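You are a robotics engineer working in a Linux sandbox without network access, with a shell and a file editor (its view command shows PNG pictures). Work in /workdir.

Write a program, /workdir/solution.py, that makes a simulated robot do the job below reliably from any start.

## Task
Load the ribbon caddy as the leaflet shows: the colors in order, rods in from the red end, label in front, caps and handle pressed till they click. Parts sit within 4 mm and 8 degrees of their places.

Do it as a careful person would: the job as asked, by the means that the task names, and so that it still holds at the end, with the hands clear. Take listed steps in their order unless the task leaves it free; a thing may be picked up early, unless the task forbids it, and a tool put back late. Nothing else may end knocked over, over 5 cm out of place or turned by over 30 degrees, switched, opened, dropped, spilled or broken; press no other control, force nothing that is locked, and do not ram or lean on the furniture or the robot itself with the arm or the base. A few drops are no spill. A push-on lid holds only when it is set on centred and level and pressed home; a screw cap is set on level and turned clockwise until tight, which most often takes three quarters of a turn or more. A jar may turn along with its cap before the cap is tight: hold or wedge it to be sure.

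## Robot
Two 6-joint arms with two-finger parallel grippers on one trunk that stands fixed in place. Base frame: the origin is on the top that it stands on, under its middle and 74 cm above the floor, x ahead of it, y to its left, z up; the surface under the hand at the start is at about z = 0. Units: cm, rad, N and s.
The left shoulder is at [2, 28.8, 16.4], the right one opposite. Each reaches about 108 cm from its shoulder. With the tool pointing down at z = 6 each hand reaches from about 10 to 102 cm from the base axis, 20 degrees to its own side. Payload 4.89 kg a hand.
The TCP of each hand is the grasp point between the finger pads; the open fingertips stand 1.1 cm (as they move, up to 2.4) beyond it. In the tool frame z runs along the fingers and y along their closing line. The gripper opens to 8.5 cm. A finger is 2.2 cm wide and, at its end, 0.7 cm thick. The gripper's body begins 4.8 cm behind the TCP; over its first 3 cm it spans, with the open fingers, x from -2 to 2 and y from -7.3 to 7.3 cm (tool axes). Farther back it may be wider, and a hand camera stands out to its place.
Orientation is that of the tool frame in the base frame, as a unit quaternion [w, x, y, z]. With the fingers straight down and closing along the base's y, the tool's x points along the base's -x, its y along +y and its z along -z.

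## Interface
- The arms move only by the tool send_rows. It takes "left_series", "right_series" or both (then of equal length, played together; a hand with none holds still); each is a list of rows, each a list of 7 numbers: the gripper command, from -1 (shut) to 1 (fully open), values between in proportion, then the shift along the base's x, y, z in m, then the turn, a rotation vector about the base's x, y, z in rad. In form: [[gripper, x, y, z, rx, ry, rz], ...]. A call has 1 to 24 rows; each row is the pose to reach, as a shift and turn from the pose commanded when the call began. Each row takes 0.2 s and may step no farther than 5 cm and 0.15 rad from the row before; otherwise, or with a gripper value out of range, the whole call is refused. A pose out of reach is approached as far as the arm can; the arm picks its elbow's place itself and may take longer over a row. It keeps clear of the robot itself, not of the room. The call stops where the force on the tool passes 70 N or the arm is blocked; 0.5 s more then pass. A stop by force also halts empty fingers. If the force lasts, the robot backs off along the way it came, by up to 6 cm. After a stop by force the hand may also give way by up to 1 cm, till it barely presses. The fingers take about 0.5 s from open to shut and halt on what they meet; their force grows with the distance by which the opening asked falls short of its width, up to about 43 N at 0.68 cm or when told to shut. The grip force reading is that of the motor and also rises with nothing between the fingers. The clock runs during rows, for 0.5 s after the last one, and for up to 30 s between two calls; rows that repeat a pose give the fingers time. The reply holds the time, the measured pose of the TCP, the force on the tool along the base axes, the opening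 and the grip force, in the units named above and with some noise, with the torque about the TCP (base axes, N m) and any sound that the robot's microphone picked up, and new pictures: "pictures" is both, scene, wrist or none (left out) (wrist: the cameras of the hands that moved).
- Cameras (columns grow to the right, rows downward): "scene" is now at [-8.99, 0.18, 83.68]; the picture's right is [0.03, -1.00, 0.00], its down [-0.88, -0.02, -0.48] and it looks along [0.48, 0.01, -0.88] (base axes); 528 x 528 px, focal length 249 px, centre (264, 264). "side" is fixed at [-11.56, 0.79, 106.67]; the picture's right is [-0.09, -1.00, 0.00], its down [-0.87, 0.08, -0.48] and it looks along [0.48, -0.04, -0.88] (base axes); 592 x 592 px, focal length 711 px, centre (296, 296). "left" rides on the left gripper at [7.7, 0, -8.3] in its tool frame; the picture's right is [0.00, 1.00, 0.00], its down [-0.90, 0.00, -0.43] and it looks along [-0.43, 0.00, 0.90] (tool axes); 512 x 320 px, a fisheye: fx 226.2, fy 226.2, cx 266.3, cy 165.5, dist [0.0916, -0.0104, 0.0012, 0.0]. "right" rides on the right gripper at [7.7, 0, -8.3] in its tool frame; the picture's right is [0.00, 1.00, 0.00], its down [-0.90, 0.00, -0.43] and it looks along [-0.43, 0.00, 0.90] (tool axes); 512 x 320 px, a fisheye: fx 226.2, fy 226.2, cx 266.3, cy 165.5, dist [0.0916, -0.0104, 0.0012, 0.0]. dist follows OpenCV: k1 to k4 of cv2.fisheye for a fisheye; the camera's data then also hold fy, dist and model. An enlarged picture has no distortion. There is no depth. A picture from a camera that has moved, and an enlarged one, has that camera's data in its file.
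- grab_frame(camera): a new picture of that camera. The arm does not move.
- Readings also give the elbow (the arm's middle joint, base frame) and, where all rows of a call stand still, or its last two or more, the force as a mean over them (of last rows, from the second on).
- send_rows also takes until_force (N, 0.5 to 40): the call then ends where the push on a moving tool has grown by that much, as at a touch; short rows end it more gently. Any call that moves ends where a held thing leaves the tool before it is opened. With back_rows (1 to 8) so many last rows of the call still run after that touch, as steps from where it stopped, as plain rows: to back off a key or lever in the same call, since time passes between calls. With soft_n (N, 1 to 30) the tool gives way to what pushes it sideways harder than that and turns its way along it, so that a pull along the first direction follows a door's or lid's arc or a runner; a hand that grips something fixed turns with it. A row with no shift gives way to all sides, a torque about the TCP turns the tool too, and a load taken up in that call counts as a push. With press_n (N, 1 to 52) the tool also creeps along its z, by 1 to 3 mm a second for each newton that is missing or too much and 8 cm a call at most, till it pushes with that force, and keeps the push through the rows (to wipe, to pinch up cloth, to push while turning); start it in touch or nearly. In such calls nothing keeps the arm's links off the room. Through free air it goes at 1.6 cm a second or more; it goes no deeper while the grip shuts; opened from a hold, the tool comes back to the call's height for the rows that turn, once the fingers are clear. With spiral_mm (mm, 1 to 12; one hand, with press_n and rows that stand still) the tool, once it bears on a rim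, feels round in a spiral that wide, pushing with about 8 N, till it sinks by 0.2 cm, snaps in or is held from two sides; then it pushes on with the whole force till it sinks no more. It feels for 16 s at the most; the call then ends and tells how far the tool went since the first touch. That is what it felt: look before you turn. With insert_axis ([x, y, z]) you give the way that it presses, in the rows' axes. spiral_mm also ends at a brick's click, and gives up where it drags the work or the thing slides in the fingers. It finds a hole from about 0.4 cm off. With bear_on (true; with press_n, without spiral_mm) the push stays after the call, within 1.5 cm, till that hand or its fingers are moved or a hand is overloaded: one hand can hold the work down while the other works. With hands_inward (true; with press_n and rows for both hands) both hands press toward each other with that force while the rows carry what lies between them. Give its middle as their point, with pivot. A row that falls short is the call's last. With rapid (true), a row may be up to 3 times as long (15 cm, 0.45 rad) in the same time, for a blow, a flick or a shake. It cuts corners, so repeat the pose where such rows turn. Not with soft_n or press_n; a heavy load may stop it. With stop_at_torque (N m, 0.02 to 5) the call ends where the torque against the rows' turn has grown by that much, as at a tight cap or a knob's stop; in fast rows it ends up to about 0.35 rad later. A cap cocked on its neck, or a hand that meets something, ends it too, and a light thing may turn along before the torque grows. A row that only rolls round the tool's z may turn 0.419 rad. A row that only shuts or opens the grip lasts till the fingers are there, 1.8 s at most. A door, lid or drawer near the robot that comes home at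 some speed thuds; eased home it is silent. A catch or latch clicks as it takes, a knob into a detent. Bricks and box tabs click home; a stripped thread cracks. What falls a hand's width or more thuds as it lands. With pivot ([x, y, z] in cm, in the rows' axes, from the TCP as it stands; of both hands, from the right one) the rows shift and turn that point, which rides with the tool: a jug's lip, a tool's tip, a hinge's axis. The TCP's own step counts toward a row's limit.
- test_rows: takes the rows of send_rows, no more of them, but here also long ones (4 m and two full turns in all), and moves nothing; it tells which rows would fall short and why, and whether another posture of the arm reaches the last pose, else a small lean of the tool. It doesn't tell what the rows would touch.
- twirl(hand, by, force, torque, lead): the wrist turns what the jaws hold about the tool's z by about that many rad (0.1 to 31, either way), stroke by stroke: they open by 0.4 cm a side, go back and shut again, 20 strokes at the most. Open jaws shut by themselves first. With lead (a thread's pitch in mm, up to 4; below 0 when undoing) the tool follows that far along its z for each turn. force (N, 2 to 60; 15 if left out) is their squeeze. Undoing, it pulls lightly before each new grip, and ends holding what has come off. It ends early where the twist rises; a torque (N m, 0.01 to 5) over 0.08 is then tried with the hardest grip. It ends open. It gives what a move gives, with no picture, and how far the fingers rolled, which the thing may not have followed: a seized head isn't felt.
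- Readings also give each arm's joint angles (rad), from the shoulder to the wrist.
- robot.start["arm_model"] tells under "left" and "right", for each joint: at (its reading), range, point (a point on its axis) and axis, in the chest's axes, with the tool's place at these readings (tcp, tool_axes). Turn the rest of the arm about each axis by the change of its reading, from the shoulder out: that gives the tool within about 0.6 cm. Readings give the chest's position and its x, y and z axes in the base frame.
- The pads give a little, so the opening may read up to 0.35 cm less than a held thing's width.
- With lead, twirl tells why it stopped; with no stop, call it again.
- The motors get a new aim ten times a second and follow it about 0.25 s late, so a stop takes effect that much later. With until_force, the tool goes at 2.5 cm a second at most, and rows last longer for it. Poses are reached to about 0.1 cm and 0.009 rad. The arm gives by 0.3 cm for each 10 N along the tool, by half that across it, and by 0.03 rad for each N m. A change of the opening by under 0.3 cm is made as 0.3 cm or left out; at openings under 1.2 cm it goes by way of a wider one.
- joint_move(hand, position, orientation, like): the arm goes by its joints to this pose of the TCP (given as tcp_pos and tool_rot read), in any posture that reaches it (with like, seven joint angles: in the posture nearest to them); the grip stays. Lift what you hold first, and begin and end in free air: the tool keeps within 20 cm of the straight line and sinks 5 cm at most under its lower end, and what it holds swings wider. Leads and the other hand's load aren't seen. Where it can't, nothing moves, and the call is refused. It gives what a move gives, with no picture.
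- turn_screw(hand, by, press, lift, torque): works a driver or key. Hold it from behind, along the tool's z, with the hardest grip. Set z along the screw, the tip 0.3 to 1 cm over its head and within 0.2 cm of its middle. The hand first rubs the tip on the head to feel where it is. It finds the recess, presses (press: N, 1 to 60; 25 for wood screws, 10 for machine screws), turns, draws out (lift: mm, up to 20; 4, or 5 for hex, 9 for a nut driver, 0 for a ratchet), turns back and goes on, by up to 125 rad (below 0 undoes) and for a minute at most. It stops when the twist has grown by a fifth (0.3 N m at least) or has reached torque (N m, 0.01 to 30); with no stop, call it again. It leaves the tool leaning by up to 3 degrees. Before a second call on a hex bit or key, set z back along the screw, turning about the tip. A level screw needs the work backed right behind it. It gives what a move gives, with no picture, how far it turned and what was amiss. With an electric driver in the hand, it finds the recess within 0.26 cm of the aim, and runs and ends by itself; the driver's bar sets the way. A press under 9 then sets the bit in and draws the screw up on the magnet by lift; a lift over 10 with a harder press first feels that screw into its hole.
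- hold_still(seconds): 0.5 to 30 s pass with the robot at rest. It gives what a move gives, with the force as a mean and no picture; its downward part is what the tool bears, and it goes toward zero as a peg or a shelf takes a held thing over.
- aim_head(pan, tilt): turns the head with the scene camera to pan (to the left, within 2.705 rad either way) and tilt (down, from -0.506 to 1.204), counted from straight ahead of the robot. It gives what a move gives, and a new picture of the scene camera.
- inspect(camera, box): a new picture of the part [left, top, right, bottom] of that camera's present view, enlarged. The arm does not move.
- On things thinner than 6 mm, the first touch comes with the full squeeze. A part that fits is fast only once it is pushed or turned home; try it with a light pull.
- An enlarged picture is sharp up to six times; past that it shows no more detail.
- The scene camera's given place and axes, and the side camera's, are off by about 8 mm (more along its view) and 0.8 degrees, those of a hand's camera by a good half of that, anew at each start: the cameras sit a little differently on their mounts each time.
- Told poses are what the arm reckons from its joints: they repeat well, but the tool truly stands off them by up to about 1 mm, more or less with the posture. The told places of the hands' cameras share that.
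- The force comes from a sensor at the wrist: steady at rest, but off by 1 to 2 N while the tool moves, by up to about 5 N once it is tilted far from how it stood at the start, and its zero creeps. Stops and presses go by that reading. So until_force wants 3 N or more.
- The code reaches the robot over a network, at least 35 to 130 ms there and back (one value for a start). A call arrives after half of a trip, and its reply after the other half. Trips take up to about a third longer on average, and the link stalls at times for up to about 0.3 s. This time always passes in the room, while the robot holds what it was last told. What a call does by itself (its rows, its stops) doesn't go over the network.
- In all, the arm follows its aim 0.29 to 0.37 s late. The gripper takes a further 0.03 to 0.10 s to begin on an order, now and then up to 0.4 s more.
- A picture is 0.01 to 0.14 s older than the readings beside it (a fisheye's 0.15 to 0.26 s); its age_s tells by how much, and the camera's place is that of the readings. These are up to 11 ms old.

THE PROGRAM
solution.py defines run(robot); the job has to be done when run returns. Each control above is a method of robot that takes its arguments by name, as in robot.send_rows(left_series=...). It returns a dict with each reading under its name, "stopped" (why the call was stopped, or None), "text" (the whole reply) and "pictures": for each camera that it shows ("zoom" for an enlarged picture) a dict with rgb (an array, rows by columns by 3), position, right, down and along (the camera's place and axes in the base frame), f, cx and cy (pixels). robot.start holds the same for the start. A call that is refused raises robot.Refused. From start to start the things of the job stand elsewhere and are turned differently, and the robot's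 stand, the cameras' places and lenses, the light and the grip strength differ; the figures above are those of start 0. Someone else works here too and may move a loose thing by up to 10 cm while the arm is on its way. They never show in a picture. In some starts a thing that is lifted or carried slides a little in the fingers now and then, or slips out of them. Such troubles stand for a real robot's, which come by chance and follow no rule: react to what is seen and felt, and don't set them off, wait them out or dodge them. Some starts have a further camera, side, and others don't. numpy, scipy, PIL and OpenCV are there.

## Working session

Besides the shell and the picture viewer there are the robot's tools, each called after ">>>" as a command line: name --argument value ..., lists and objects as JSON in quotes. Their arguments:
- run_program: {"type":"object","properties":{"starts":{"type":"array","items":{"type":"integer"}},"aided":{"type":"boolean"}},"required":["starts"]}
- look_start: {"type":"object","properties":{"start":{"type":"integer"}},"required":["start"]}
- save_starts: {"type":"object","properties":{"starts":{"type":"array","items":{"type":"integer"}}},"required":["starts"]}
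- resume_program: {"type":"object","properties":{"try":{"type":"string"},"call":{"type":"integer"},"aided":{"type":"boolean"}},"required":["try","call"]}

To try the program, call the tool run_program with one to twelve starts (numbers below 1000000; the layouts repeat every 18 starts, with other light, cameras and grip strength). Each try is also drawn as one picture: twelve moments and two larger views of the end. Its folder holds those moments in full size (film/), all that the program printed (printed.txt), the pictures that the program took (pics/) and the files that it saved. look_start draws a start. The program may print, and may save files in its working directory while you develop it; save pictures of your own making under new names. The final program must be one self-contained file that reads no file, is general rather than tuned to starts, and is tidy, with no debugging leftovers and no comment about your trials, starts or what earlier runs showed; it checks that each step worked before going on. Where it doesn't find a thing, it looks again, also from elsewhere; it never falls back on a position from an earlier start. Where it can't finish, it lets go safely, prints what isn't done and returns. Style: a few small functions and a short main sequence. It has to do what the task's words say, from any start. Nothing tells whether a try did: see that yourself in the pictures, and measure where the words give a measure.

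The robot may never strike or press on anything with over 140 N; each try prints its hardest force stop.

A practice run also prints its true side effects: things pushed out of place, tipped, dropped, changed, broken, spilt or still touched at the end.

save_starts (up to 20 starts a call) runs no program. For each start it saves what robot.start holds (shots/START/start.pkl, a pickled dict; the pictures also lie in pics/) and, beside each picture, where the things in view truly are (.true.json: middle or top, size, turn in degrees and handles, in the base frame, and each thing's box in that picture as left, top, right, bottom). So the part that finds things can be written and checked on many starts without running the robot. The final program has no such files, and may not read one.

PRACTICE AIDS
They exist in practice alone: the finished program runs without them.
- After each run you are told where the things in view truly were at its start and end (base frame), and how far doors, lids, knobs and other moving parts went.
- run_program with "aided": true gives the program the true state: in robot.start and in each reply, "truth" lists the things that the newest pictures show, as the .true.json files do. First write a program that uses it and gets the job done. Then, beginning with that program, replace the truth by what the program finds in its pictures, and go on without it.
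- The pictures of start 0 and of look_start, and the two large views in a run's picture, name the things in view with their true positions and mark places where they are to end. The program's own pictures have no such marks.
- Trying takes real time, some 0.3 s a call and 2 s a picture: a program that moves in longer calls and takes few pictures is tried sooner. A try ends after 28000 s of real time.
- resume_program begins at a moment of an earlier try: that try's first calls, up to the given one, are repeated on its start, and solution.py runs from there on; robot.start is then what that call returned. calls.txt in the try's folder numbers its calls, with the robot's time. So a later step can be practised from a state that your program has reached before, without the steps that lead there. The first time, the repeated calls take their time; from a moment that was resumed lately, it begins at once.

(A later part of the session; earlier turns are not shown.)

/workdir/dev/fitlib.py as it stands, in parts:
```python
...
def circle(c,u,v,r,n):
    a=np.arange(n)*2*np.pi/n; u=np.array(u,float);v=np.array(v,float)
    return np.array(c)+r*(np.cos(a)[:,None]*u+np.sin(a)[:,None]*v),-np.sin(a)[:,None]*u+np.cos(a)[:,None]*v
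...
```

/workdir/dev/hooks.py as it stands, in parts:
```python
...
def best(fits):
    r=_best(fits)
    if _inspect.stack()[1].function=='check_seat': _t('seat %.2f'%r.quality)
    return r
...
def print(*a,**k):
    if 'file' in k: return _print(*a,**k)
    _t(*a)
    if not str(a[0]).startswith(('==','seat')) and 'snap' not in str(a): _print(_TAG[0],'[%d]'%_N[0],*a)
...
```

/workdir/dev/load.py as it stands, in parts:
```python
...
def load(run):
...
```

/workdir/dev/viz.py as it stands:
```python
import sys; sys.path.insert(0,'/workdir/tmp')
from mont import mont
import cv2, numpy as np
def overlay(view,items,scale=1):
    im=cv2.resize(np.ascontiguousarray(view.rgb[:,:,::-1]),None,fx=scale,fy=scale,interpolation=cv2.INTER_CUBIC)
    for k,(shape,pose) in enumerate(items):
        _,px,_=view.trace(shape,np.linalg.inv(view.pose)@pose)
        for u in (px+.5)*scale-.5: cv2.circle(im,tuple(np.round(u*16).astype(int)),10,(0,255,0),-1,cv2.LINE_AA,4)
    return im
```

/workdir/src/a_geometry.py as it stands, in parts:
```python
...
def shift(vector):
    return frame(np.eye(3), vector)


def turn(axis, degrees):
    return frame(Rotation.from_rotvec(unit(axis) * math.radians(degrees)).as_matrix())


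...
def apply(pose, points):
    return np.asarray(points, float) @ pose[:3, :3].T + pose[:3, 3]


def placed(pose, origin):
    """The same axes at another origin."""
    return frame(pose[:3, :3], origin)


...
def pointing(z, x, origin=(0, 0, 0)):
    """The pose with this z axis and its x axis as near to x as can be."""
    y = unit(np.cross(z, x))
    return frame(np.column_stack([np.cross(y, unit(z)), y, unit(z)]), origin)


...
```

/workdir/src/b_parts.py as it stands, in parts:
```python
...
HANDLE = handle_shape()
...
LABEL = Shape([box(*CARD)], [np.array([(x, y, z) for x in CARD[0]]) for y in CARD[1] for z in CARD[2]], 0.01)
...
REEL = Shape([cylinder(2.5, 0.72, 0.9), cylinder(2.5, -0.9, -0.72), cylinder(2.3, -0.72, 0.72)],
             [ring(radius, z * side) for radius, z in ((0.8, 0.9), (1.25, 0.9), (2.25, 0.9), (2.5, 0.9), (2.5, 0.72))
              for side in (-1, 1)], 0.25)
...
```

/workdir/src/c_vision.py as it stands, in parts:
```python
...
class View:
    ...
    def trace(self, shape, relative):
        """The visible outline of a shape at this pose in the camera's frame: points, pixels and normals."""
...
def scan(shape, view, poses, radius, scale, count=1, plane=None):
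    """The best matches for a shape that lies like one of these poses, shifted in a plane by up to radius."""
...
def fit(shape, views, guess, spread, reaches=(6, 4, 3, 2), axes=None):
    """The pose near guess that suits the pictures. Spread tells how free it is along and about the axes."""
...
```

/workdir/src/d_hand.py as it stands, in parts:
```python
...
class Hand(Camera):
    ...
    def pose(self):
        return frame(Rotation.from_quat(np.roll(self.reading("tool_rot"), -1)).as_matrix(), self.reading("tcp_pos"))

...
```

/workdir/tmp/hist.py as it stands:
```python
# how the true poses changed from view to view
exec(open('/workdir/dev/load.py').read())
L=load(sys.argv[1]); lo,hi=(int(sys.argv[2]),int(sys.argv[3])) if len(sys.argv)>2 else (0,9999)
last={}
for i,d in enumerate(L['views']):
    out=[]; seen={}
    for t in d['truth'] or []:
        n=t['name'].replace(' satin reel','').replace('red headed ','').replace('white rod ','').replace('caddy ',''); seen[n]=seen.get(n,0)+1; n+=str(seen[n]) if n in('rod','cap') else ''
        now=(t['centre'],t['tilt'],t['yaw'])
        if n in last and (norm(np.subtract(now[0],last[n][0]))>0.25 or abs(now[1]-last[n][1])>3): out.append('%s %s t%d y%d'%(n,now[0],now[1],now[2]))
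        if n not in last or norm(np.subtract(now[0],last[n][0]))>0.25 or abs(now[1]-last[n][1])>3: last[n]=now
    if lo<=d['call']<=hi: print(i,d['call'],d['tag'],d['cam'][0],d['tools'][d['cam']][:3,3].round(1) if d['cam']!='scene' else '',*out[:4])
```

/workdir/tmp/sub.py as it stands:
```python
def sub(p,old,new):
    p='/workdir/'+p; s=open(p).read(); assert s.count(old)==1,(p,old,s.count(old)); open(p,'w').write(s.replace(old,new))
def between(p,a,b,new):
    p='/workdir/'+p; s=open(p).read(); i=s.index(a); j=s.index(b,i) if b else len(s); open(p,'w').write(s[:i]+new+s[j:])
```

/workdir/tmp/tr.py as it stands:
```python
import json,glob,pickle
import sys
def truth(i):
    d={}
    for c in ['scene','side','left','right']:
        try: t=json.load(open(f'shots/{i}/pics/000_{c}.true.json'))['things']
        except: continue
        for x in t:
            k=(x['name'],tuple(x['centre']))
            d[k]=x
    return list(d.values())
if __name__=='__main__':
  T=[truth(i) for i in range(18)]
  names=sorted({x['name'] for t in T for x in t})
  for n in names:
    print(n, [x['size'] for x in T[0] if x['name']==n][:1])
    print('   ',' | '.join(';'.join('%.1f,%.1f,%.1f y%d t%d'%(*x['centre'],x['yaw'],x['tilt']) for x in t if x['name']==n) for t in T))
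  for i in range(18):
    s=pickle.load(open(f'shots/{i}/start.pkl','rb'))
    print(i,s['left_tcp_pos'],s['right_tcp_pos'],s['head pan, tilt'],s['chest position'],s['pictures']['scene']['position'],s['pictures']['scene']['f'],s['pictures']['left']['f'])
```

View /workdir/tmp/a.png

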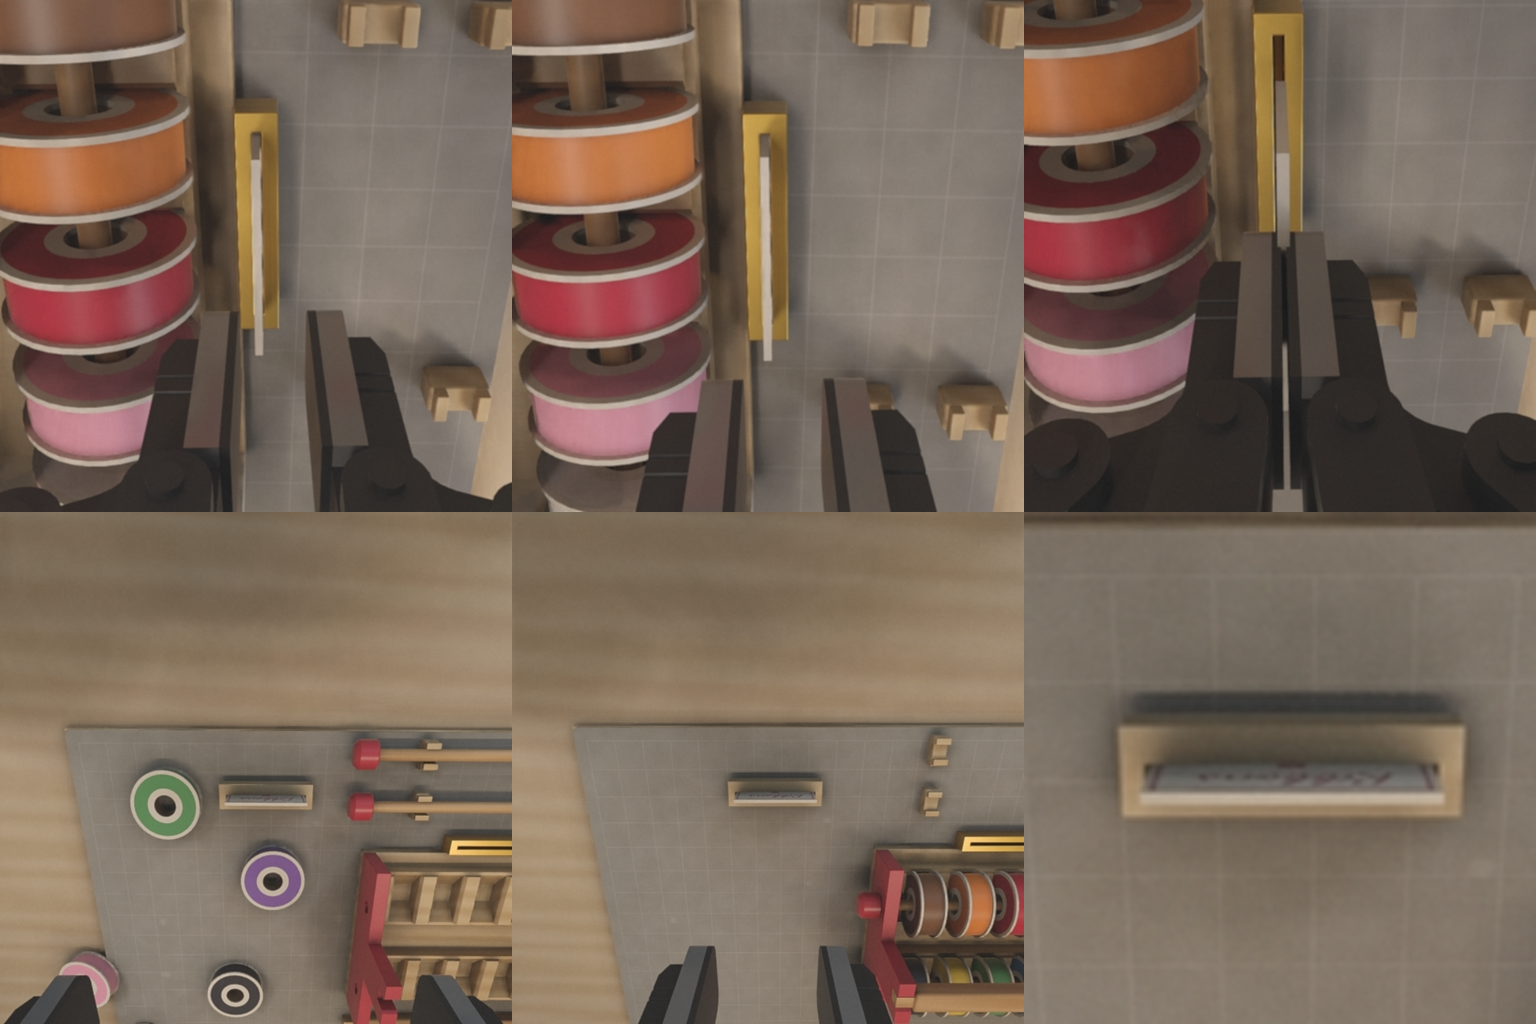

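```bash
cd /workdir && grep -A22 "== handle" runs/034_start20/trace.txt | cut -c1-130; for s in 8 9 10 14 16 19; do echo "-- $s"; sed -n '/== handle/,/== label/p' runs/034_start$s/trace.txt | cut -c1-130 | grep -v "==\|caddy\|take"; done; python3 tmp/hist.py 034_start20 520 570
```

```text
[501] == handle call 501 t 768
[506] caddy 0.79 [ 0.01 -0.01  0.  ] 0.01
[512] push right take left 0.30 F [-0.3  1.1  1.8]
[518] load right moved [0.07 0.05 0.72] [ 0.09 -7.72 -0.41] at [0.02 0.05 3.44]
[520] push right feel_in left 0.12 F [-1.3  2.1  5.1]
[543] seat 0.66
[545] push right seat_handle left 3.45 F [0.1 0.8 1.7]
[565] Not done: the handle is in, but it did not click.
[565] == label call 565 t 848
[570] caddy 0.68 [0.15 0.08 0.  ] 0.17
[576] push right take left 0.05 F [-0.1  0.6  0.1]
[582] load right moved [-0.12  0.    0.3 ] [-0.   -1.36  0.16] at [-0.13  0.    3.46]
[584]   [584] stopped stopped in row 3 (right hand): it sank and bears again, or is held from two sides; the commanded pose is now
[587] seat 0.67
[591] == end call 591 t 890
-- 8
[512] load right moved [ 0.01  0.03 -0.15] [0.06 0.72 0.26] at [-0.    0.03  2.11]
[514] push right feel_in left 0.02 F [ 1.5  1.3 -0.5]
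[527]   [527] sound [('heard', 'snap')]
[531] seat 0.76
-- 9
[522] load right moved [-0.02  0.05 -0.02] [0.35 0.66 0.15] at [-0.06  0.05  2.1 ]
[524] push right feel_in left 0.03 F [ 2.7 -0.3  0.2]
[536]   [536] sound [('heard', 'snap')]
[540] seat 0.79
-- 10
[509] load right moved [-0.    0.05 -0.15] [ 0.13  0.47 -0.26] at [-0.05  0.05  2.38]
[511] push right feel_in left 0.63 F [-0.1  0.6 -1. ]
[513] push right feel_in left 0.65 F [ 1.   0.5 -3.6]
[515] push right feel_in left 0.69 F [-0.4  1.2  1.4]
[517] push right feel_in left 0.51 F [-0.2  0.7 -3.6]
[519] push right feel_in left 0.26 F [-0.7  1.2 -2.2]
[538] seat 0.73
[540] push right seat_handle left 1.96 F [-0.2  1.1  0.9]
[549]   [549] sound [('heard', 'snap')]
-- 14
[536] load right moved [-0.02  0.05 -0.14] [ 0.32 -0.75 -0.09] at [-0.03  0.05  2.08]
[538] push right feel_in left -0.02 F [ 0.6  0.7 -0.1]
[549]   [549] sound [('heard', 'snap')]
[553] seat 0.78
-- 16
[503] load right moved [-0.01  0.07 -0.06] [0.22 0.37 0.43] at [-0.08  0.07  2.08]
[505] push right feel_in left 0.03 F [4.  0.3 0.6]
[517]   [517] sound [('heard', 'snap')]
[521] seat 0.84
-- 19
[556] load right moved [ 0.02  0.1  -0.05] [ 0.1  -3.07 -0.59] at [0.02 0.1  2.58]
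[558] push right feel_in left 0.25 F [ 1.2 -1.2  0.8]
[576]   [576] sound [('heard', 'snap')]
[580] seat 0.72
97 543 check_seat r [35.4  1.9 17.9] handle [34.8, 2.1, 12.1] t0 y-91
98 570 regard r [36.   2.3 23.1] rod1 [38.3, 2.2, 4.5] t90 y-180
```

```bash
cd /workdir && cat > tmp/t1.py <<'E'
exec(open('/workdir/dev/load.py').read())
ims=[]
for run in ('034_start20','034_start10','034_start19','034_start8'):
  L=load(run)
  for d in L['views']:
    if d['step']=='handle' and d['tag'] in('examine','check_load'):
        t=[t for t in d['truth'] if 'handle' in t['name']][0]; T=d['tools']['right']; g=T@d['grips']['right']
        print(run,d['tag'],t['centre'],t['tilt'],t['yaw'],'in tool',apply(inv(T),t['centre']).round(2),'guess',d['grips']['right'][:3,3].round(2),'tool',T[:3,3].round(2),T[:3,2].round(2),'open',d['openings']['right'],'point',d['point'].round(2))
        if run in('034_start20','034_start8'): ims.append(cv2.resize(d['rgb'][:,:,::-1],(700,700)))
cv2.imwrite('tmp/a.png',np.vstack([np.hstack(ims[:2]),np.hstack(ims[2:4])]))
E
python3 tmp/t1.py
```

```text
034_start20 examine [44.7, 2.3, 1.5] 0 -90.0 in tool [ 0.04 -0.18  9.12] guess [-0.54 -0.05  1.95] tool [47.1   2.27 10.3 ] [-0.24 -0.   -0.97] open 2.8 point [44.83  2.31  1.37]
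034_start20 check_load [34.7, 2.3, 15.0] 4 -90.0 in tool [-0.08  0.08  2.45] guess [-0.05  0.    2.72] tool [35.22  2.38 17.4 ] [-0.24  0.   -0.97] open 1.68 point [34.56  2.33 14.76]
034_start10 examine [44.7, 2.3, 1.5] 0 -90.0 in tool [0.17 0.01 9.05] guess [-0.55  0.02  1.85] tool [46.91  2.16 10.28] [-0.25 -0.   -0.97] open 2.79 point [44.68  2.23  1.38]
034_start10 check_load [34.5, 2.3, 14.9] 8 -90.0 in tool [0.   0.   2.42] guess [-0.05  0.    2.53] tool [35.08  2.31 17.25] [-0.24 -0.01 -0.97] open 1.63 point [34.47  2.25 14.79]
034_start19 examine [44.7, 2.3, 1.5] 0 -90.0 in tool [-0.13 -0.09  9.17] guess [-0.51 -0.01  1.79] tool [47.01  2.47 10.37] [-0.24 -0.   -0.97] open 2.81 point [44.78  2.44  1.4 ]
034_start19 check_load [34.6, 2.5, 14.9] 5 -90.0 in tool [-0.12  0.04  2.56] guess [0.   0.   2.63] tool [35.18  2.64 17.39] [-0.24 -0.01 -0.97] open 1.63 point [34.54  2.62 14.84]
034_start8 examine [44.7, 2.3, 1.5] 0 -90.0 in tool [-0.02  0.02  8.99] guess [-0.67  0.06  2.13] tool [45.83  2.33 10.42] [-0.13 -0.   -0.99] open 2.81 point [44.68  2.35  1.41]
034_start8 check_load [34.6, 2.5, 15.0] 8 -90.0 in tool [-0.02  0.03  2.06] guess [-0.01  0.    2.26] tool [34.81  2.5  17.05] [-0.12  0.01 -0.99] open 1.6 point [34.54  2.51 14.8 ]
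```

View /workdir/tmp/a.png

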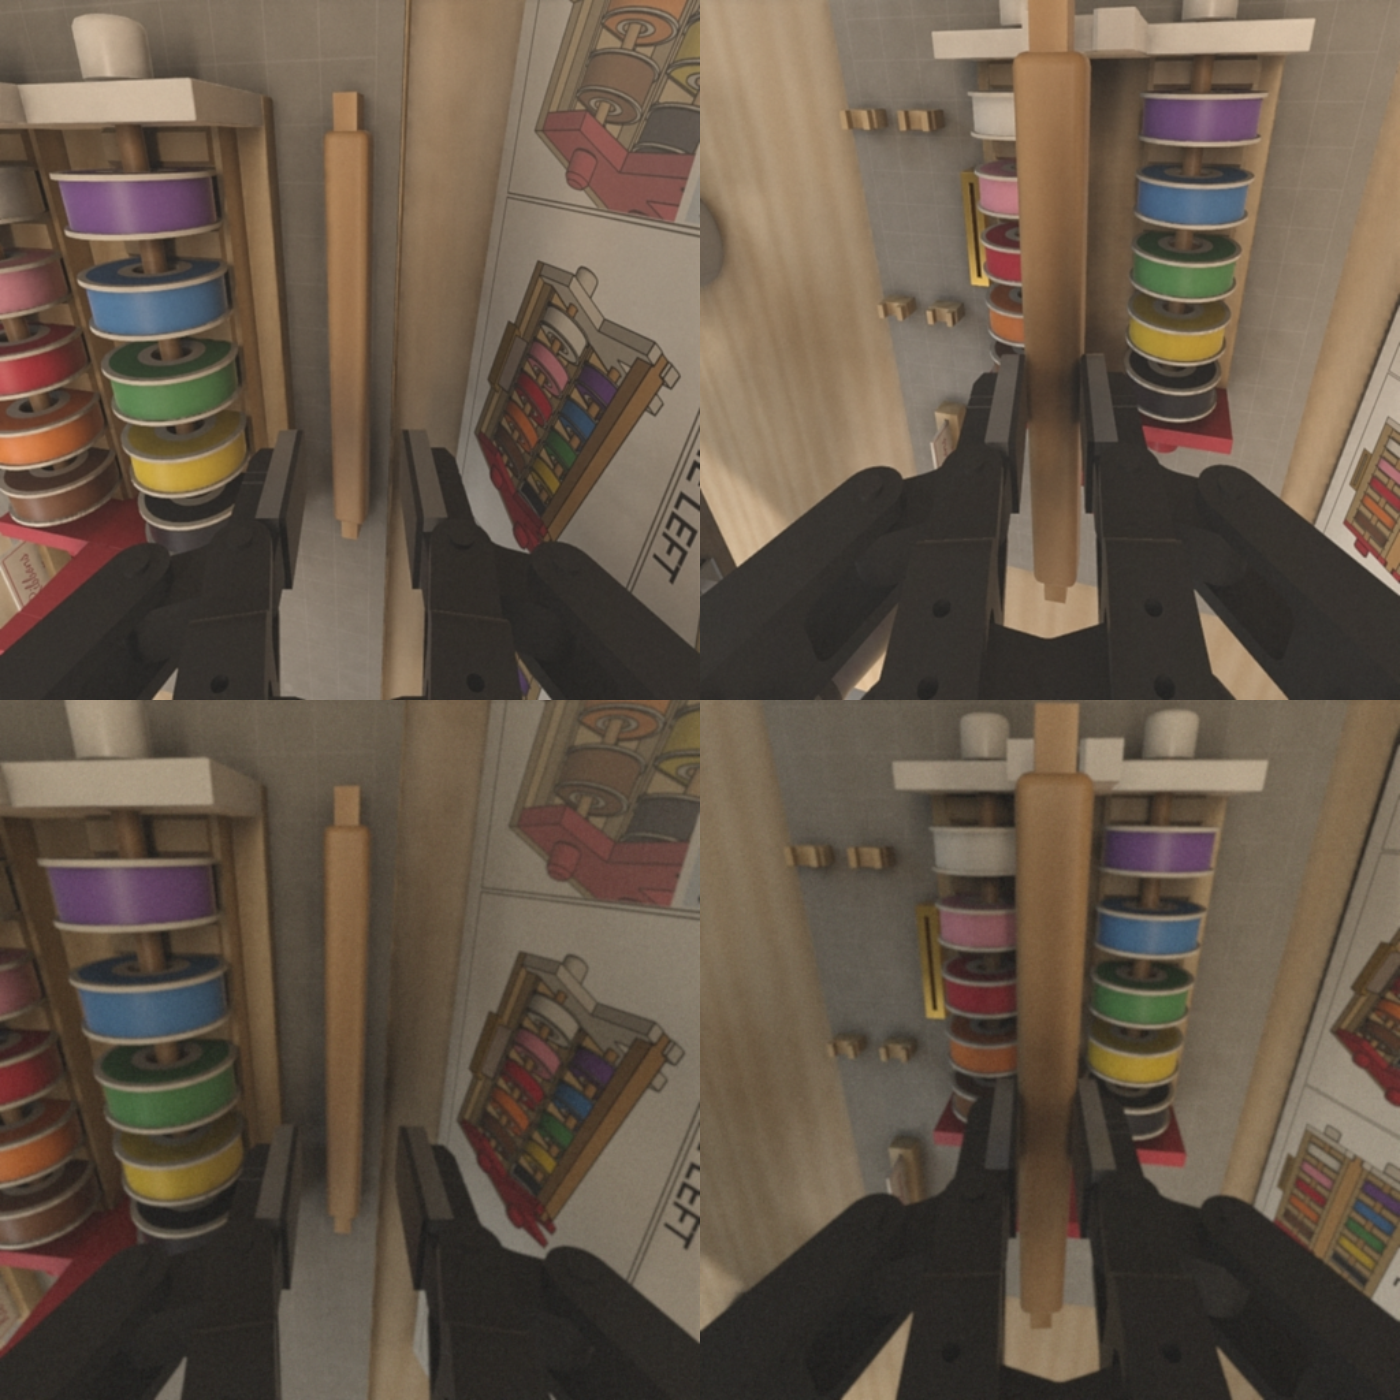

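```bash
cd /workdir && cat > tmp/ev_load.py <<'E'
exec(open('/workdir/dev/load.py').read())
import multiprocessing as mp
def one(run):
    L=load(run); out=[]
    for d in L['views']:
        if d['tag']!='check_load': continue
        s=d['step']; h=d['cam']; T=d['tools'][h]; guess=T@d['grips'][h]; view=d['view']
        key=s.split()[0]+' satin' if 'reel' in s else s
        t=[t for t in d['truth'] if key in t['name']]
        if not t: continue
        true=np.array(t[0]['centre']); shape={'handle':HANDLE,'label':LABEL}.get(s,REEL); roll=0.03 if shape is REEL else .003
        if s=='handle': 
            g=d['grips'][h]; guess=T@pointing(np.array([0,0,-1.]),np.array([0,np.sign(g[1,0]),0.]),g[:3,3])
        plane = pointing(view.pose[:3, 3] - guess[:3, 3], T[:3, 0], guess[:3, 3]); pivot = placed(T, guess[:3, 3])
        poses = [shift(depth * plane[:3, 2]) @ pivot @ turn(Y, degrees) @ inv(pivot) @ guess for depth in (-0.8, -0.4, 0, 0.4, 0.8) for degrees in range(-24, 25, 6)]
        starts = [guess, scan(shape, view, poses, 1.5, 0.05, plane=plane)[0].pose]
        F=[fit(shape, [view], start, [0.4, 0.1, 0.4, roll, 0.1, 0.03], axes=T) for start in starts]
        F.append(fit(shape,[view],guess,[0.1,0.1,0.1,roll,0.02,0.02],(4,3,2),axes=T))
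        e=lambda P:T[:3,:3].T@(P[:3,3]-true)
        kind=s if shape is not REEL else ('rim' if d['openings'][h]>3 else 'face')
        out.append((run,d['call'],kind,h,e(guess),[(e(f.pose),f.quality) for f in F]))
    return out
if __name__=='__main__':
    R=sum(mp.Pool(6).map(one,sys.argv[1:]),[]); pickle.dump(R,open('tmp/ev_load.pkl','wb'))
E
nproc; time python3 tmp/ev_load.py $(ls runs | grep -E '^03[24]'); cat > tmp/t1.py <<'E'
import pickle,numpy as np
np.set_printoptions(precision=2,suppress=True,linewidth=200)
R=pickle.load(open('tmp/ev_load.pkl','rb'))
for k in ('rim','face','handle','label'):
  for h in ('left','right'):
    S=[r for r in R if r[2]==k and r[3]==h]
    if not S: continue
    print(k,h,len(S))
    for name,f in (('guess',lambda r:r[4]),('near',lambda r:r[5][0][0]),('scan',lambda r:r[5][1][0]),('tight',lambda r:r[5][2][0]),('best',lambda r:max(r[5][:2],key=lambda x:x[1])[0])):
        E=np.array([f(r) for r in S]); print('   %-6s'%name,E.mean(0),E.std(0),np.abs(E).max(0))
    q=np.array([[x[1] for x in r[5]] for r in S]); print('   q',q.mean(0),q.min(0),'scan-near max %.2f'%(q[:,1]-q[:,0]).max(),'best-tight max %.2f'%(q[:,:2].max(1)-q[:,2]).max())
for r in R:
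    if np.linalg.norm(r[4])>.45: print(r[:4],r[4],[(e,round(q,2)) for e,q in r[5]])
E
python3 tmp/t1.py
```

```text
2
rim left 80
   guess  [-0.01  0.01  0.05] [0.06 0.04 0.07] [0.22 0.11 0.35]
   near   [0.01 0.01 0.02] [0.04 0.04 0.07] [0.12 0.1  0.45]
   scan   [0.01 0.01 0.02] [0.04 0.04 0.07] [0.12 0.1  0.39]
   tight  [0.   0.01 0.02] [0.05 0.04 0.06] [0.19 0.1  0.29]
   best   [0.01 0.01 0.01] [0.04 0.04 0.05] [0.12 0.1  0.18]
   q [0.74 0.75 0.73] [0.19 0.42 0.15] scan-near max 0.51 best-tight max 0.55
rim right 84
   guess  [-0.03  0.   -0.09] [0.08 0.04 0.06] [0.38 0.08 0.31]
   near   [-0.09  0.01 -0.07] [0.07 0.04 0.07] [0.43 0.11 0.43]
   scan   [-0.09  0.01 -0.06] [0.06 0.04 0.07] [0.48 0.11 0.27]
   tight  [-0.09  0.   -0.07] [0.06 0.04 0.07] [0.42 0.11 0.29]
   best   [-0.09  0.01 -0.06] [0.06 0.04 0.06] [0.48 0.11 0.22]
   q [0.75 0.77 0.72] [0.21 0.44 0.16] scan-near max 0.55 best-tight max 0.61
face left 85
   guess  [ 0.   -0.03 -0.12] [0.06 0.04 0.1 ] [0.17 0.11 0.68]
   near   [ 0.08 -0.01 -0.15] [0.06 0.05 0.08] [0.2  0.14 0.68]
   scan   [ 0.12 -0.01 -0.1 ] [0.21 0.06 0.15] [1.4  0.18 0.76]
   tight  [ 0.05 -0.01 -0.13] [0.05 0.05 0.1 ] [0.16 0.11 0.71]
   best   [ 0.09 -0.01 -0.14] [0.06 0.06 0.06] [0.2  0.18 0.27]
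   q [0.56 0.56 0.53] [0.35 0.32 0.19] scan-near max 0.19 best-tight max 0.41
face right 81
   guess  [-0.    0.01 -0.02] [0.05 0.04 0.12] [0.17 0.11 0.65]
   near   [ 0.03  0.01 -0.15] [0.18 0.06 0.28] [0.59 0.17 0.78]
   scan   [ 0.06  0.   -0.15] [0.15 0.06 0.34] [0.56 0.18 1.18]
   tight  [ 0.05  0.01 -0.14] [0.08 0.05 0.12] [0.22 0.18 0.55]
   best   [ 0.06  0.01 -0.2 ] [0.14 0.06 0.24] [0.55 0.18 0.95]
   q [0.56 0.56 0.51] [0.41 0.35 0.26] scan-near max 0.11 best-tight max 0.35
handle right 8
   guess  [ 0.01 -0.03  0.2 ] [0.08 0.03 0.07] [0.14 0.08 0.27]
   near   [ 0.01 -0.02  0.06] [0.05 0.04 0.13] [0.12 0.07 0.2 ]
   scan   [-0.01 -0.02  0.01] [0.19 0.03 0.15] [0.42 0.07 0.22]
   tight  [ 0.01 -0.02  0.1 ] [0.07 0.03 0.1 ] [0.13 0.07 0.19]
   best   [-0.01 -0.02  0.06] [0.1  0.04 0.13] [0.23 0.07 0.2 ]
   q [0.77 0.74 0.77] [0.64 0.52 0.66] scan-near max 0.00 best-tight max 0.02
label right 8
   guess  [-0.07 -0.   -0.17] [0.06 0.02 0.08] [0.17 0.04 0.28]
   near   [-0.14 -0.   -0.03] [0.07 0.02 0.16] [0.23 0.04 0.26]
   scan   [-0.01  0.18 -0.02] [0.89 0.6  0.72] [1.51 1.05 1.36]
   tight  [-0.11 -0.   -0.12] [0.06 0.02 0.11] [0.19 0.04 0.28]
   best   [-0.14 -0.   -0.03] [0.07 0.02 0.16] [0.23 0.04 0.26]
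   q [0.68 0.33 0.49] [0.58 0.   0.22] scan-near max -0.08 best-tight max 0.49
('032_start5', 467, 'face', 'right') [ 0.03  0.05 -0.65] [(array([ 0.02,  0.09, -0.53]), np.float64(0.41)), (array([ 0.09,  0.08, -0.25]), np.float64(0.52)), (array([ 0.03,  0.09, -0.55]), np.float64(0.42))]
('034_start19', 371, 'face', 'left') [-0.04  0.   -0.68] [(array([-0.07,  0.05, -0.68]), np.float64(0.35)), (array([ 0.  ,  0.09, -0.09]), np.float64(0.54)), (array([-0.04,  0.05, -0.71]), np.float64(0.34))]
('034_start33', 376, 'rim', 'right') [-0.38 -0.08 -0.24] [(array([-0.43, -0.07, -0.17]), np.float64(0.21)), (array([-0.48,  0.02,  0.22]), np.float64(0.44)), (array([-0.42, -0.08, -0.19]), np.float64(0.21))]
('034_start33', 386, 'face', 'left') [ 0.04  0.11 -0.58] [(array([-0.11,  0.05, -0.27]), np.float64(0.38)), (array([-0.52,  0.08,  0.06]), np.float64(0.34)), (array([-0.02,  0.09, -0.38]), np.float64(0.28))]
real	0m58.453s
user	1m48.860s
sys	0m5.528s
```

```bash
cd /workdir && cat > tmp/t1.py <<'E'
import pickle,numpy as np
np.set_printoptions(precision=2,suppress=True,linewidth=200)
R=pickle.load(open('tmp/ev_load.pkl','rb'))
for k,h in (('rim','left'),('rim','right'),('face','left'),('face','right'),('handle','right'),('label','right')):
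    S=[r for r in R if r[2]==k and r[3]==h]; print(k,h)
    for m in (0.04,0.08,0.12,0.16):
        def f(r):
            b=max(r[5][:2],key=lambda x:x[1]); return b[0] if b[1]>r[5][2][1]+m else r[5][2][0]
        E=np.array([f(r) for r in S]); print('   %.2f'%m,E.mean(0),E.std(0),np.abs(E).max(0),np.sort(np.linalg.norm(E,axis=1))[-5:])
E
python3 tmp/t1.py
```

```text
rim left
   0.04 [0.01 0.01 0.01] [0.04 0.04 0.05] [0.12 0.1  0.18] [0.13 0.14 0.16 0.17 0.19]
   0.08 [0.01 0.01 0.01] [0.04 0.04 0.05] [0.12 0.1  0.18] [0.13 0.14 0.16 0.17 0.19]
   0.12 [0.01 0.01 0.01] [0.04 0.04 0.05] [0.12 0.1  0.18] [0.13 0.14 0.16 0.17 0.19]
   0.16 [0.01 0.01 0.01] [0.04 0.04 0.05] [0.12 0.1  0.18] [0.13 0.14 0.16 0.17 0.19]
rim right
   0.04 [-0.09  0.01 -0.07] [0.06 0.04 0.06] [0.48 0.11 0.22] [0.2  0.2  0.23 0.24 0.53]
   0.08 [-0.09  0.01 -0.07] [0.06 0.04 0.06] [0.48 0.11 0.22] [0.2  0.2  0.23 0.24 0.53]
   0.12 [-0.09  0.01 -0.07] [0.06 0.04 0.06] [0.48 0.11 0.22] [0.2  0.2  0.23 0.24 0.53]
   0.16 [-0.09  0.01 -0.07] [0.06 0.04 0.06] [0.48 0.11 0.22] [0.2  0.2  0.23 0.24 0.53]
face left
   0.04 [ 0.07 -0.01 -0.11] [0.06 0.05 0.06] [0.19 0.18 0.27] [0.27 0.28 0.29 0.3  0.3 ]
   0.08 [ 0.06 -0.01 -0.12] [0.06 0.05 0.06] [0.17 0.18 0.34] [0.26 0.26 0.3  0.32 0.35]
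   0.12 [ 0.05 -0.01 -0.12] [0.05 0.05 0.07] [0.17 0.18 0.38] [0.26 0.26 0.32 0.35 0.39]
   0.16 [ 0.05 -0.01 -0.12] [0.05 0.05 0.07] [0.16 0.18 0.38] [0.26 0.29 0.32 0.35 0.39]
face right
   0.04 [ 0.05  0.01 -0.19] [0.11 0.06 0.16] [0.55 0.18 0.69] [0.4  0.41 0.46 0.83 0.89]
   0.08 [ 0.05  0.01 -0.18] [0.11 0.06 0.15] [0.55 0.18 0.69] [0.34 0.4  0.46 0.83 0.89]
   0.12 [ 0.05  0.01 -0.17] [0.09 0.06 0.14] [0.49 0.18 0.66] [0.34 0.34 0.46 0.56 0.83]
   0.16 [ 0.05  0.01 -0.15] [0.1  0.06 0.14] [0.49 0.18 0.66] [0.34 0.34 0.46 0.56 0.83]
handle right
   0.04 [ 0.01 -0.02  0.1 ] [0.07 0.03 0.1 ] [0.13 0.07 0.19] [0.15 0.18 0.18 0.2  0.2 ]
   0.08 [ 0.01 -0.02  0.1 ] [0.07 0.03 0.1 ] [0.13 0.07 0.19] [0.15 0.18 0.18 0.2  0.2 ]
   0.12 [ 0.01 -0.02  0.1 ] [0.07 0.03 0.1 ] [0.13 0.07 0.19] [0.15 0.18 0.18 0.2  0.2 ]
   0.16 [ 0.01 -0.02  0.1 ] [0.07 0.03 0.1 ] [0.13 0.07 0.19] [0.15 0.18 0.18 0.2  0.2 ]
label right
   0.04 [-0.14 -0.   -0.03] [0.07 0.02 0.16] [0.23 0.04 0.26] [0.19 0.25 0.26 0.27 0.28]
   0.08 [-0.12 -0.   -0.07] [0.06 0.02 0.14] [0.19 0.04 0.26] [0.18 0.19 0.25 0.26 0.27]
   0.12 [-0.12 -0.   -0.07] [0.06 0.02 0.14] [0.19 0.04 0.26] [0.18 0.19 0.25 0.26 0.27]
   0.16 [-0.12 -0.   -0.07] [0.06 0.02 0.14] [0.19 0.04 0.26] [0.18 0.19 0.25 0.26 0.27]
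```

```bash
cd /workdir && cat > tmp/t1.py <<'E'
exec(open('/workdir/dev/load.py').read())
R=pickle.load(open('tmp/ev_load.pkl','rb')); ims=[]
for r in R:
    if r[2]=='face' and r[3]=='right':
        b=max(r[5][:2],key=lambda x:x[1]); e=b[0] if b[1]>r[5][2][1]+.1 else r[5][2][0]
        if norm(e)>.45:
            print(r[:2],r[4],[(a,round(q,2)) for a,q in r[5]])
            d=[d for d in load(r[0])['views'] if d['call']==r[1]][0]; v=d['view']; g=d['tools']['right']@d['grips']['right']
            im=np.ascontiguousarray(d['rgb'][:,:,::-1]).copy(); _,px,_=v.trace(REEL,inv(v.pose)@g)
            for p in px: cv2.circle(im,tuple(int(round(x)) for x in p),1,(0,255,0),-1)
            ims.append(im)
cv2.imwrite('tmp/a.png',np.hstack(ims[:3]))
E
python3 tmp/t1.py
```

```text
('032_start0', 178) [ 0.093  0.025 -0.036] [(array([-0.329,  0.022,  0.488]), np.float64(0.47)), (array([ 0.227, -0.075, -0.395]), np.float64(0.54)), (array([-0.044,  0.033,  0.165]), np.float64(0.3))]
('034_start10', 180) [0.008 0.04  0.02 ] [(array([-0.486,  0.099,  0.66 ]), np.float64(0.65)), (array([ 0.132, -0.071, -0.166]), np.float64(0.62)), (array([ 0.07 ,  0.051, -0.042]), np.float64(0.29))]
```

View /workdir/tmp/a.png

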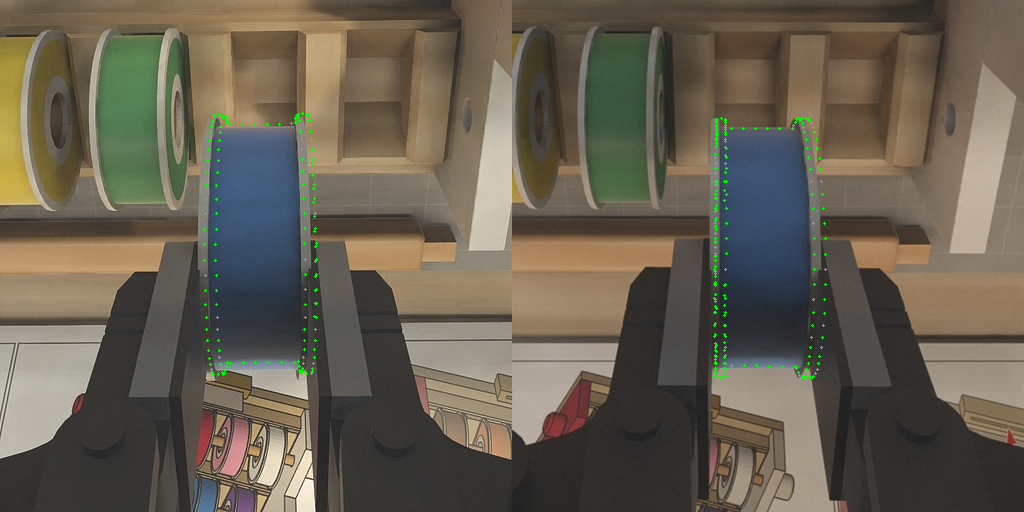

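```bash
cd /workdir && python3 - <<'E'
exec(open('tmp/sub.py').read())
sub('tmp/ev_load.py',"F.append(fit(shape,[view],guess,[0.1,0.1,0.1,roll,0.02,0.02],(4,3,2),axes=T))","F.append(best(fit(shape,[view],shift(n*T[:3,1])@guess,[0.1,0.1,0.1,roll,0.02,0.02],(4,3,2),axes=T) for n in (0,-.1,.1)))")
E
python3 tmp/ev_load.py $(ls runs | grep -E '^03[24]'); cat > tmp/t1.py <<'E'
import pickle,numpy as np
np.set_printoptions(precision=2,suppress=True,linewidth=200)
R=pickle.load(open('tmp/ev_load.pkl','rb'))
for k,h in (('rim','left'),('rim','right'),('face','left'),('face','right'),('handle','right'),('label','right')):
    S=[r for r in R if r[2]==k and r[3]==h]; print(k,h)
    for m,c in ((0.1,slice(0,2)),(0.1,slice(1,2)),(.06,slice(1,2))):
        def f(r):
            b=max(r[5][c],key=lambda x:x[1]); return b[0] if b[1]>r[5][2][1]+m else r[5][2][0]
        E=np.array([f(r) for r in S]); print('   %.2f'%m,E.mean(0),E.std(0),np.abs(E).max(0),np.sort(np.linalg.norm(E,axis=1))[-5:])
print([round(r[5][2][1],2) for r in R if r[2]=='label'])
E
python3 tmp/t1.py
```

```text
rim left
   0.10 [0.01 0.01 0.01] [0.04 0.04 0.05] [0.12 0.1  0.18] [0.13 0.14 0.16 0.17 0.19]
   0.10 [0.01 0.01 0.01] [0.04 0.04 0.05] [0.12 0.1  0.18] [0.13 0.14 0.16 0.17 0.19]
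   0.06 [0.01 0.01 0.01] [0.04 0.04 0.05] [0.12 0.1  0.18] [0.13 0.14 0.16 0.17 0.19]
rim right
   0.10 [-0.09  0.01 -0.07] [0.06 0.04 0.06] [0.48 0.11 0.22] [0.2  0.2  0.23 0.24 0.53]
   0.10 [-0.09  0.01 -0.07] [0.06 0.04 0.06] [0.48 0.11 0.22] [0.2  0.2  0.23 0.24 0.53]
   0.06 [-0.09  0.01 -0.07] [0.06 0.04 0.06] [0.48 0.11 0.22] [0.2  0.2  0.23 0.24 0.53]
face left
   0.10 [ 0.06 -0.01 -0.12] [0.05 0.06 0.08] [0.2  0.16 0.67] [0.26 0.26 0.32 0.35 0.67]
   0.10 [ 0.06 -0.01 -0.12] [0.05 0.06 0.08] [0.2  0.16 0.67] [0.26 0.26 0.32 0.35 0.67]
   0.06 [ 0.06 -0.01 -0.11] [0.06 0.06 0.08] [0.2  0.16 0.67] [0.25 0.26 0.26 0.28 0.67]
face right
   0.10 [ 0.06  0.01 -0.18] [0.06 0.06 0.07] [0.25 0.14 0.36] [0.33 0.34 0.34 0.34 0.38]
   0.10 [ 0.06  0.01 -0.18] [0.06 0.06 0.07] [0.25 0.14 0.36] [0.33 0.34 0.34 0.34 0.38]
   0.06 [ 0.06  0.01 -0.19] [0.06 0.06 0.07] [0.23 0.14 0.4 ] [0.34 0.34 0.34 0.41 0.46]
handle right
   0.10 [ 0.01 -0.03  0.2 ] [0.07 0.03 0.09] [0.17 0.07 0.36] [0.17 0.2  0.2  0.34 0.4 ]
   0.10 [ 0.01 -0.03  0.2 ] [0.07 0.03 0.09] [0.17 0.07 0.36] [0.17 0.2  0.2  0.34 0.4 ]
   0.06 [ 0.01 -0.03  0.2 ] [0.07 0.03 0.09] [0.17 0.07 0.36] [0.17 0.2  0.2  0.34 0.4 ]
label right
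   0.10 [-0.12 -0.   -0.07] [0.06 0.02 0.14] [0.19 0.04 0.26] [0.18 0.19 0.25 0.26 0.27]
   0.10 [-0.03  0.19 -0.29] [0.17 0.4  0.35] [0.27 0.89 1.  ] [0.19 0.25 0.3  1.15 1.37]
   0.06 [ 0.14  0.2  -0.18] [0.45 0.39 0.49] [1.24 0.89 1.  ] [0.25 0.3  1.15 1.37 1.45]
[np.float64(0.73), np.float64(0.72), np.float64(0.33), np.float64(0.61), np.float64(0.66), np.float64(0.35), np.float64(0.52), np.float64(0.29)]
```

```bash
cd /workdir && python3 - <<'E'
exec(open('tmp/sub.py').read())
between('src/g_taking.py','    starts = [guess, scan','    if seen.quality < 0.3:','''    starts = [guess, scan(shape, view, poses, 1.5, 0.05, plane=plane)[0].pose]
    slid = best(fit(shape, [view], start, [0.4, 0.1, 0.4, roll, 0.1, 0.03], axes=hand.pose) for start in starts)
    stayed = best(fit(shape, [view], shift(nudge * hand.pose[:3, 1]) @ guess, [0.1, 0.1, 0.1, roll, 0.02, 0.02],
                      (4, 3, 2), hand.pose) for nudge in (0, -0.1, 0.1))
    seen = slid if slid.quality > stayed.quality + 0.1 else stayed
''')
E
python3 tmp/hist.py 034_start21 100 290 | cut -c1-150 | head -30; python3 tmp/hist.py 034_start33 250 390 | cut -c1-150 | grep -v regard; python3 - <<'E'
import pickle
L=pickle.load(open('/workdir/runs/034_start36/log.pkl','rb'))
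for t in L['tests'][-3:]: print(t['call'],t['hand'],t['text'][:400])
print(len(L['tests']))
E
```

```text
26 100 check_seat l [38.5 -4.3 14.3] black [38.3, -4.3, 4.6] t90 y0
27 103 examine l [40.9 18.4  9.9]
28 112 check_load l [36.6 25.4 13.1] yellow [36.6, 24.4, 12.0] t45 y-111
29 121 caddy_moved r [38.3 -1.  14.1] yellow [38.3, -1.0, 10.7] t90 y179
30 122 check_load r [38.3 -1.  14.1]
31 128 check_seat r [38.4 -1.  14.1] yellow [38.3, -1.0, 4.6] t90 y-180
32 131 examine r [ 16.5 -26.2   9. ] green [11.2, -30.2, 0.9] t0 y-118
33 134 regard r [ 25.1 -30.3  23.3]
34 137 examine r [ 11.2 -26.    8.6]
35 140 regard r [ 19.6 -30.3  23.3]
36 143 examine r [ 11.5 -26.3   8.9]
37 150 regard r [35.9  2.3 23. ]
38 155 regard r [ 19.6 -30.3  23.3]
39 158 examine r [ 11.5 -26.3   8.9]
40 161 regard r [ 19.6 -30.3  23.2]
41 164 examine r [ 11.6 -26.3   8.9]
42 167 regard r [ 19.5 -30.2  23.2]
43 170 examine r [ 11.6 -26.3   8.8]
44 177 regard r [36.   2.3 23. ]
45 182 regard r [ 19.5 -30.2  23.2]
46 185 examine r [ 11.6 -26.2   8.9]
47 188 regard r [ 19.6 -30.3  23.2]
48 191 examine r [ 11.5 -26.3   8.8]
49 194 regard r [ 19.5 -30.3  23.3]
50 197 examine r [ 11.5 -26.3   8.8]
51 204 regard r [36.   2.3 23. ]
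52 209 regard r [ 19.5 -30.2  23.2]
53 212 examine r [ 11.6 -26.4   8.9]
54 215 regard r [ 19.5 -30.2  23.2]
55 218 examine r [ 11.6 -26.1   8.7]
64 282 examine r [ 56.4 -25.6   9. ]
66 288 examine r [ 56.7 -26.2   9.1]
68 294 examine r [ 56.7 -26.2   9. ]
71 309 examine r [ 56.7 -26.2   9.2]
73 315 examine r [ 56.8 -26.1   9.1]
75 321 examine r [ 56.7 -26.2   9.1]
78 336 examine r [ 56.6 -26.2   9.2]
80 342 examine r [ 56.7 -26.2   9.2]
82 348 examine r [ 56.8 -24.7   9.1]
85 367 examine r [ 56.7 -24.7   9.2]
86 376 check_load r [ 36.6 -21.   13.4] orange [36.5, -19.9, 11.7] t30 y-28
87 385 caddy_moved l [30.7 -1.1 14.2] orange [30.8, -1.2, 10.1] t87 y-2
88 386 check_load l [30.7 -1.1 14.2]
266 right right hand would fall short: row 4, 5, 6, 7, 8, 9, 10 (row 4: the arm would meet the robot's body; short by 0.7 cm and 0.541 rad; another posture of the arm reaches the last pose)
1
```

```bash
cd /workdir && cat dev/fake.py; sed -n 30,80p dev/dry.py
```

```text
# kinematic stand-in for planner tests
class Fake:
    def __init__(s,k):
        s.start=pickle.load(open(f'/workdir/shots/{k}/start.pkl','rb')); s.r={a:b for a,b in s.start.items()}; s.r['stopped']=None
        ch=frame(np.transpose(s.r['chest axes']),s.r['chest position']); s.arms={h:Arm(s.r['arm_model'][h],ch) for h in('left','right')}; s.n=0
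    def test_rows(s,**k): s.n+=1; return {'text':'every row is in reach'}
    def send_rows(s,**k):
        for h in ('left','right'):
            if h+'_series' not in k: continue
            A=s.arms[h]; q=np.array(s.r[h+'_joint angles']); P=frame(Rotation.from_quat(np.roll(s.r[h+'_tool_rot'],-1)).as_matrix(),s.r[h+'_tcp_pos'])
            for row in k[h+'_series']:
                pose=placed(twist([0,0,0,*row[4:]])@P,P[:3,3]+100*np.array(row[1:4]))
                for _ in range(4):
                    tool,pt,ax=A.stance(q); miss=np.r_[(pose-tool)[:3,3]/30,rotvec(pose@inv(tool))]
                    q=np.clip(q+np.linalg.lstsq(np.hstack([np.cross(ax,tool[:3,3]-pt)/30,ax]).T,miss,rcond=1e-3)[0],*A.limits)
            s.r[h+'_joint angles']=list(q); s.r[h+'_tcp_pos']=list(pose[:3,3]); s.r[h+'_tool_rot']=list(np.roll(Rotation.from_matrix(pose[:3,:3]).as_quat(),1)); s.r[h+'_opening']=(row[0]+1)*4.26
            s.r[h+'_elbow']=pt[3]
        return dict(s.r)
from tr import truth
def fake_bench(k):
    b=Bench(Fake(k)); T=truth(k)
    rod=max((t for t in T if 'headed' in t['name']),key=lambda t:t['centre'][0])['centre']
    b.caddy=shift([rod[0]+10.8,rod[1]+.25,0]); b.fixtures=WALLS+moved(LEAFLET.solids,shift([14.5,0,.5])@turn(Y,30))
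    for h in b.hands: h.caddy=b.caddy
    return b,T

def restore(b,S):
    b.caddy=S['caddy']; b.fixtures=[Solid(*x) for x in S['fixtures']]
    for p,(a,c,d) in zip(b.parts,S['parts']): p.pose,p.place,p.seated=a,c,d
    for h,s in zip(b.hands,S['hands']):
        for k,v in s.items(): setattr(h,k,v if k!='load' or v is None else b.parts[v])
def relocate(b,h): b.regard(h,apply(b.caddy,4*Z),28,30,[])
locate=lambda shape,view,guess,*a,**k:Fit(guess,1)
sight_rod=lambda h:h.caddy
sight_tip=lambda *a:0*Z
def press(b,*a): b.clicks+=1
def search(b,p): raise Trouble('lost '+p.name)
_grasp=Hand.grasp
def grasp(s,part,pose,width):
    f=Hand.fingers; s.fingers=lambda w:f(s,width); _grasp(s,part,pose,width); del s.fingers
Hand.grasp=grasp
_sd=set_down
def set_down(b,h,**k):
    print('   set down',h.load.name); h.push=lambda g,*a:h.move(shift(-3*Z)@h.pose); _sd(b,h,**k); del h.push
def job(b):
    todo=[(seat_reel,r) for r in b.reels]+[(seat_rod,r) for r in sorted(b.rods,key=lambda r:-r.place[0])]+[(seat_cap,c) for c in b.caps]+[(seat_handle,b.handle),(seat_label,b.label)]
    for step,p in todo:
        if p.pose is None: print('   missing',p.name); p.seated=True; continue
        at=p.pose[:2,3].round(1); t0=time.time()
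        for n in range(2):
            try: step(b,p); break
            except Trouble as e:
                import traceback; print('  ',p.name,at,'FAIL',e,[f.name for f in traceback.extract_tb(e.__traceback__)][1:])
        else:
            p.pose=None; p.seated=True
            for h in b.hands:
                h.load=None; h.lift(10)
        if time.time()-t0>8: print('  ',p.name,at,'%.0fs'%(time.time()-t0))
if __name__=='__main__':
  for k in map(int,sys.argv[1:]):
    b,T=setup(k); t0=time.time(); print('layout',k,b.caddy[:2,3]); job(b)
```

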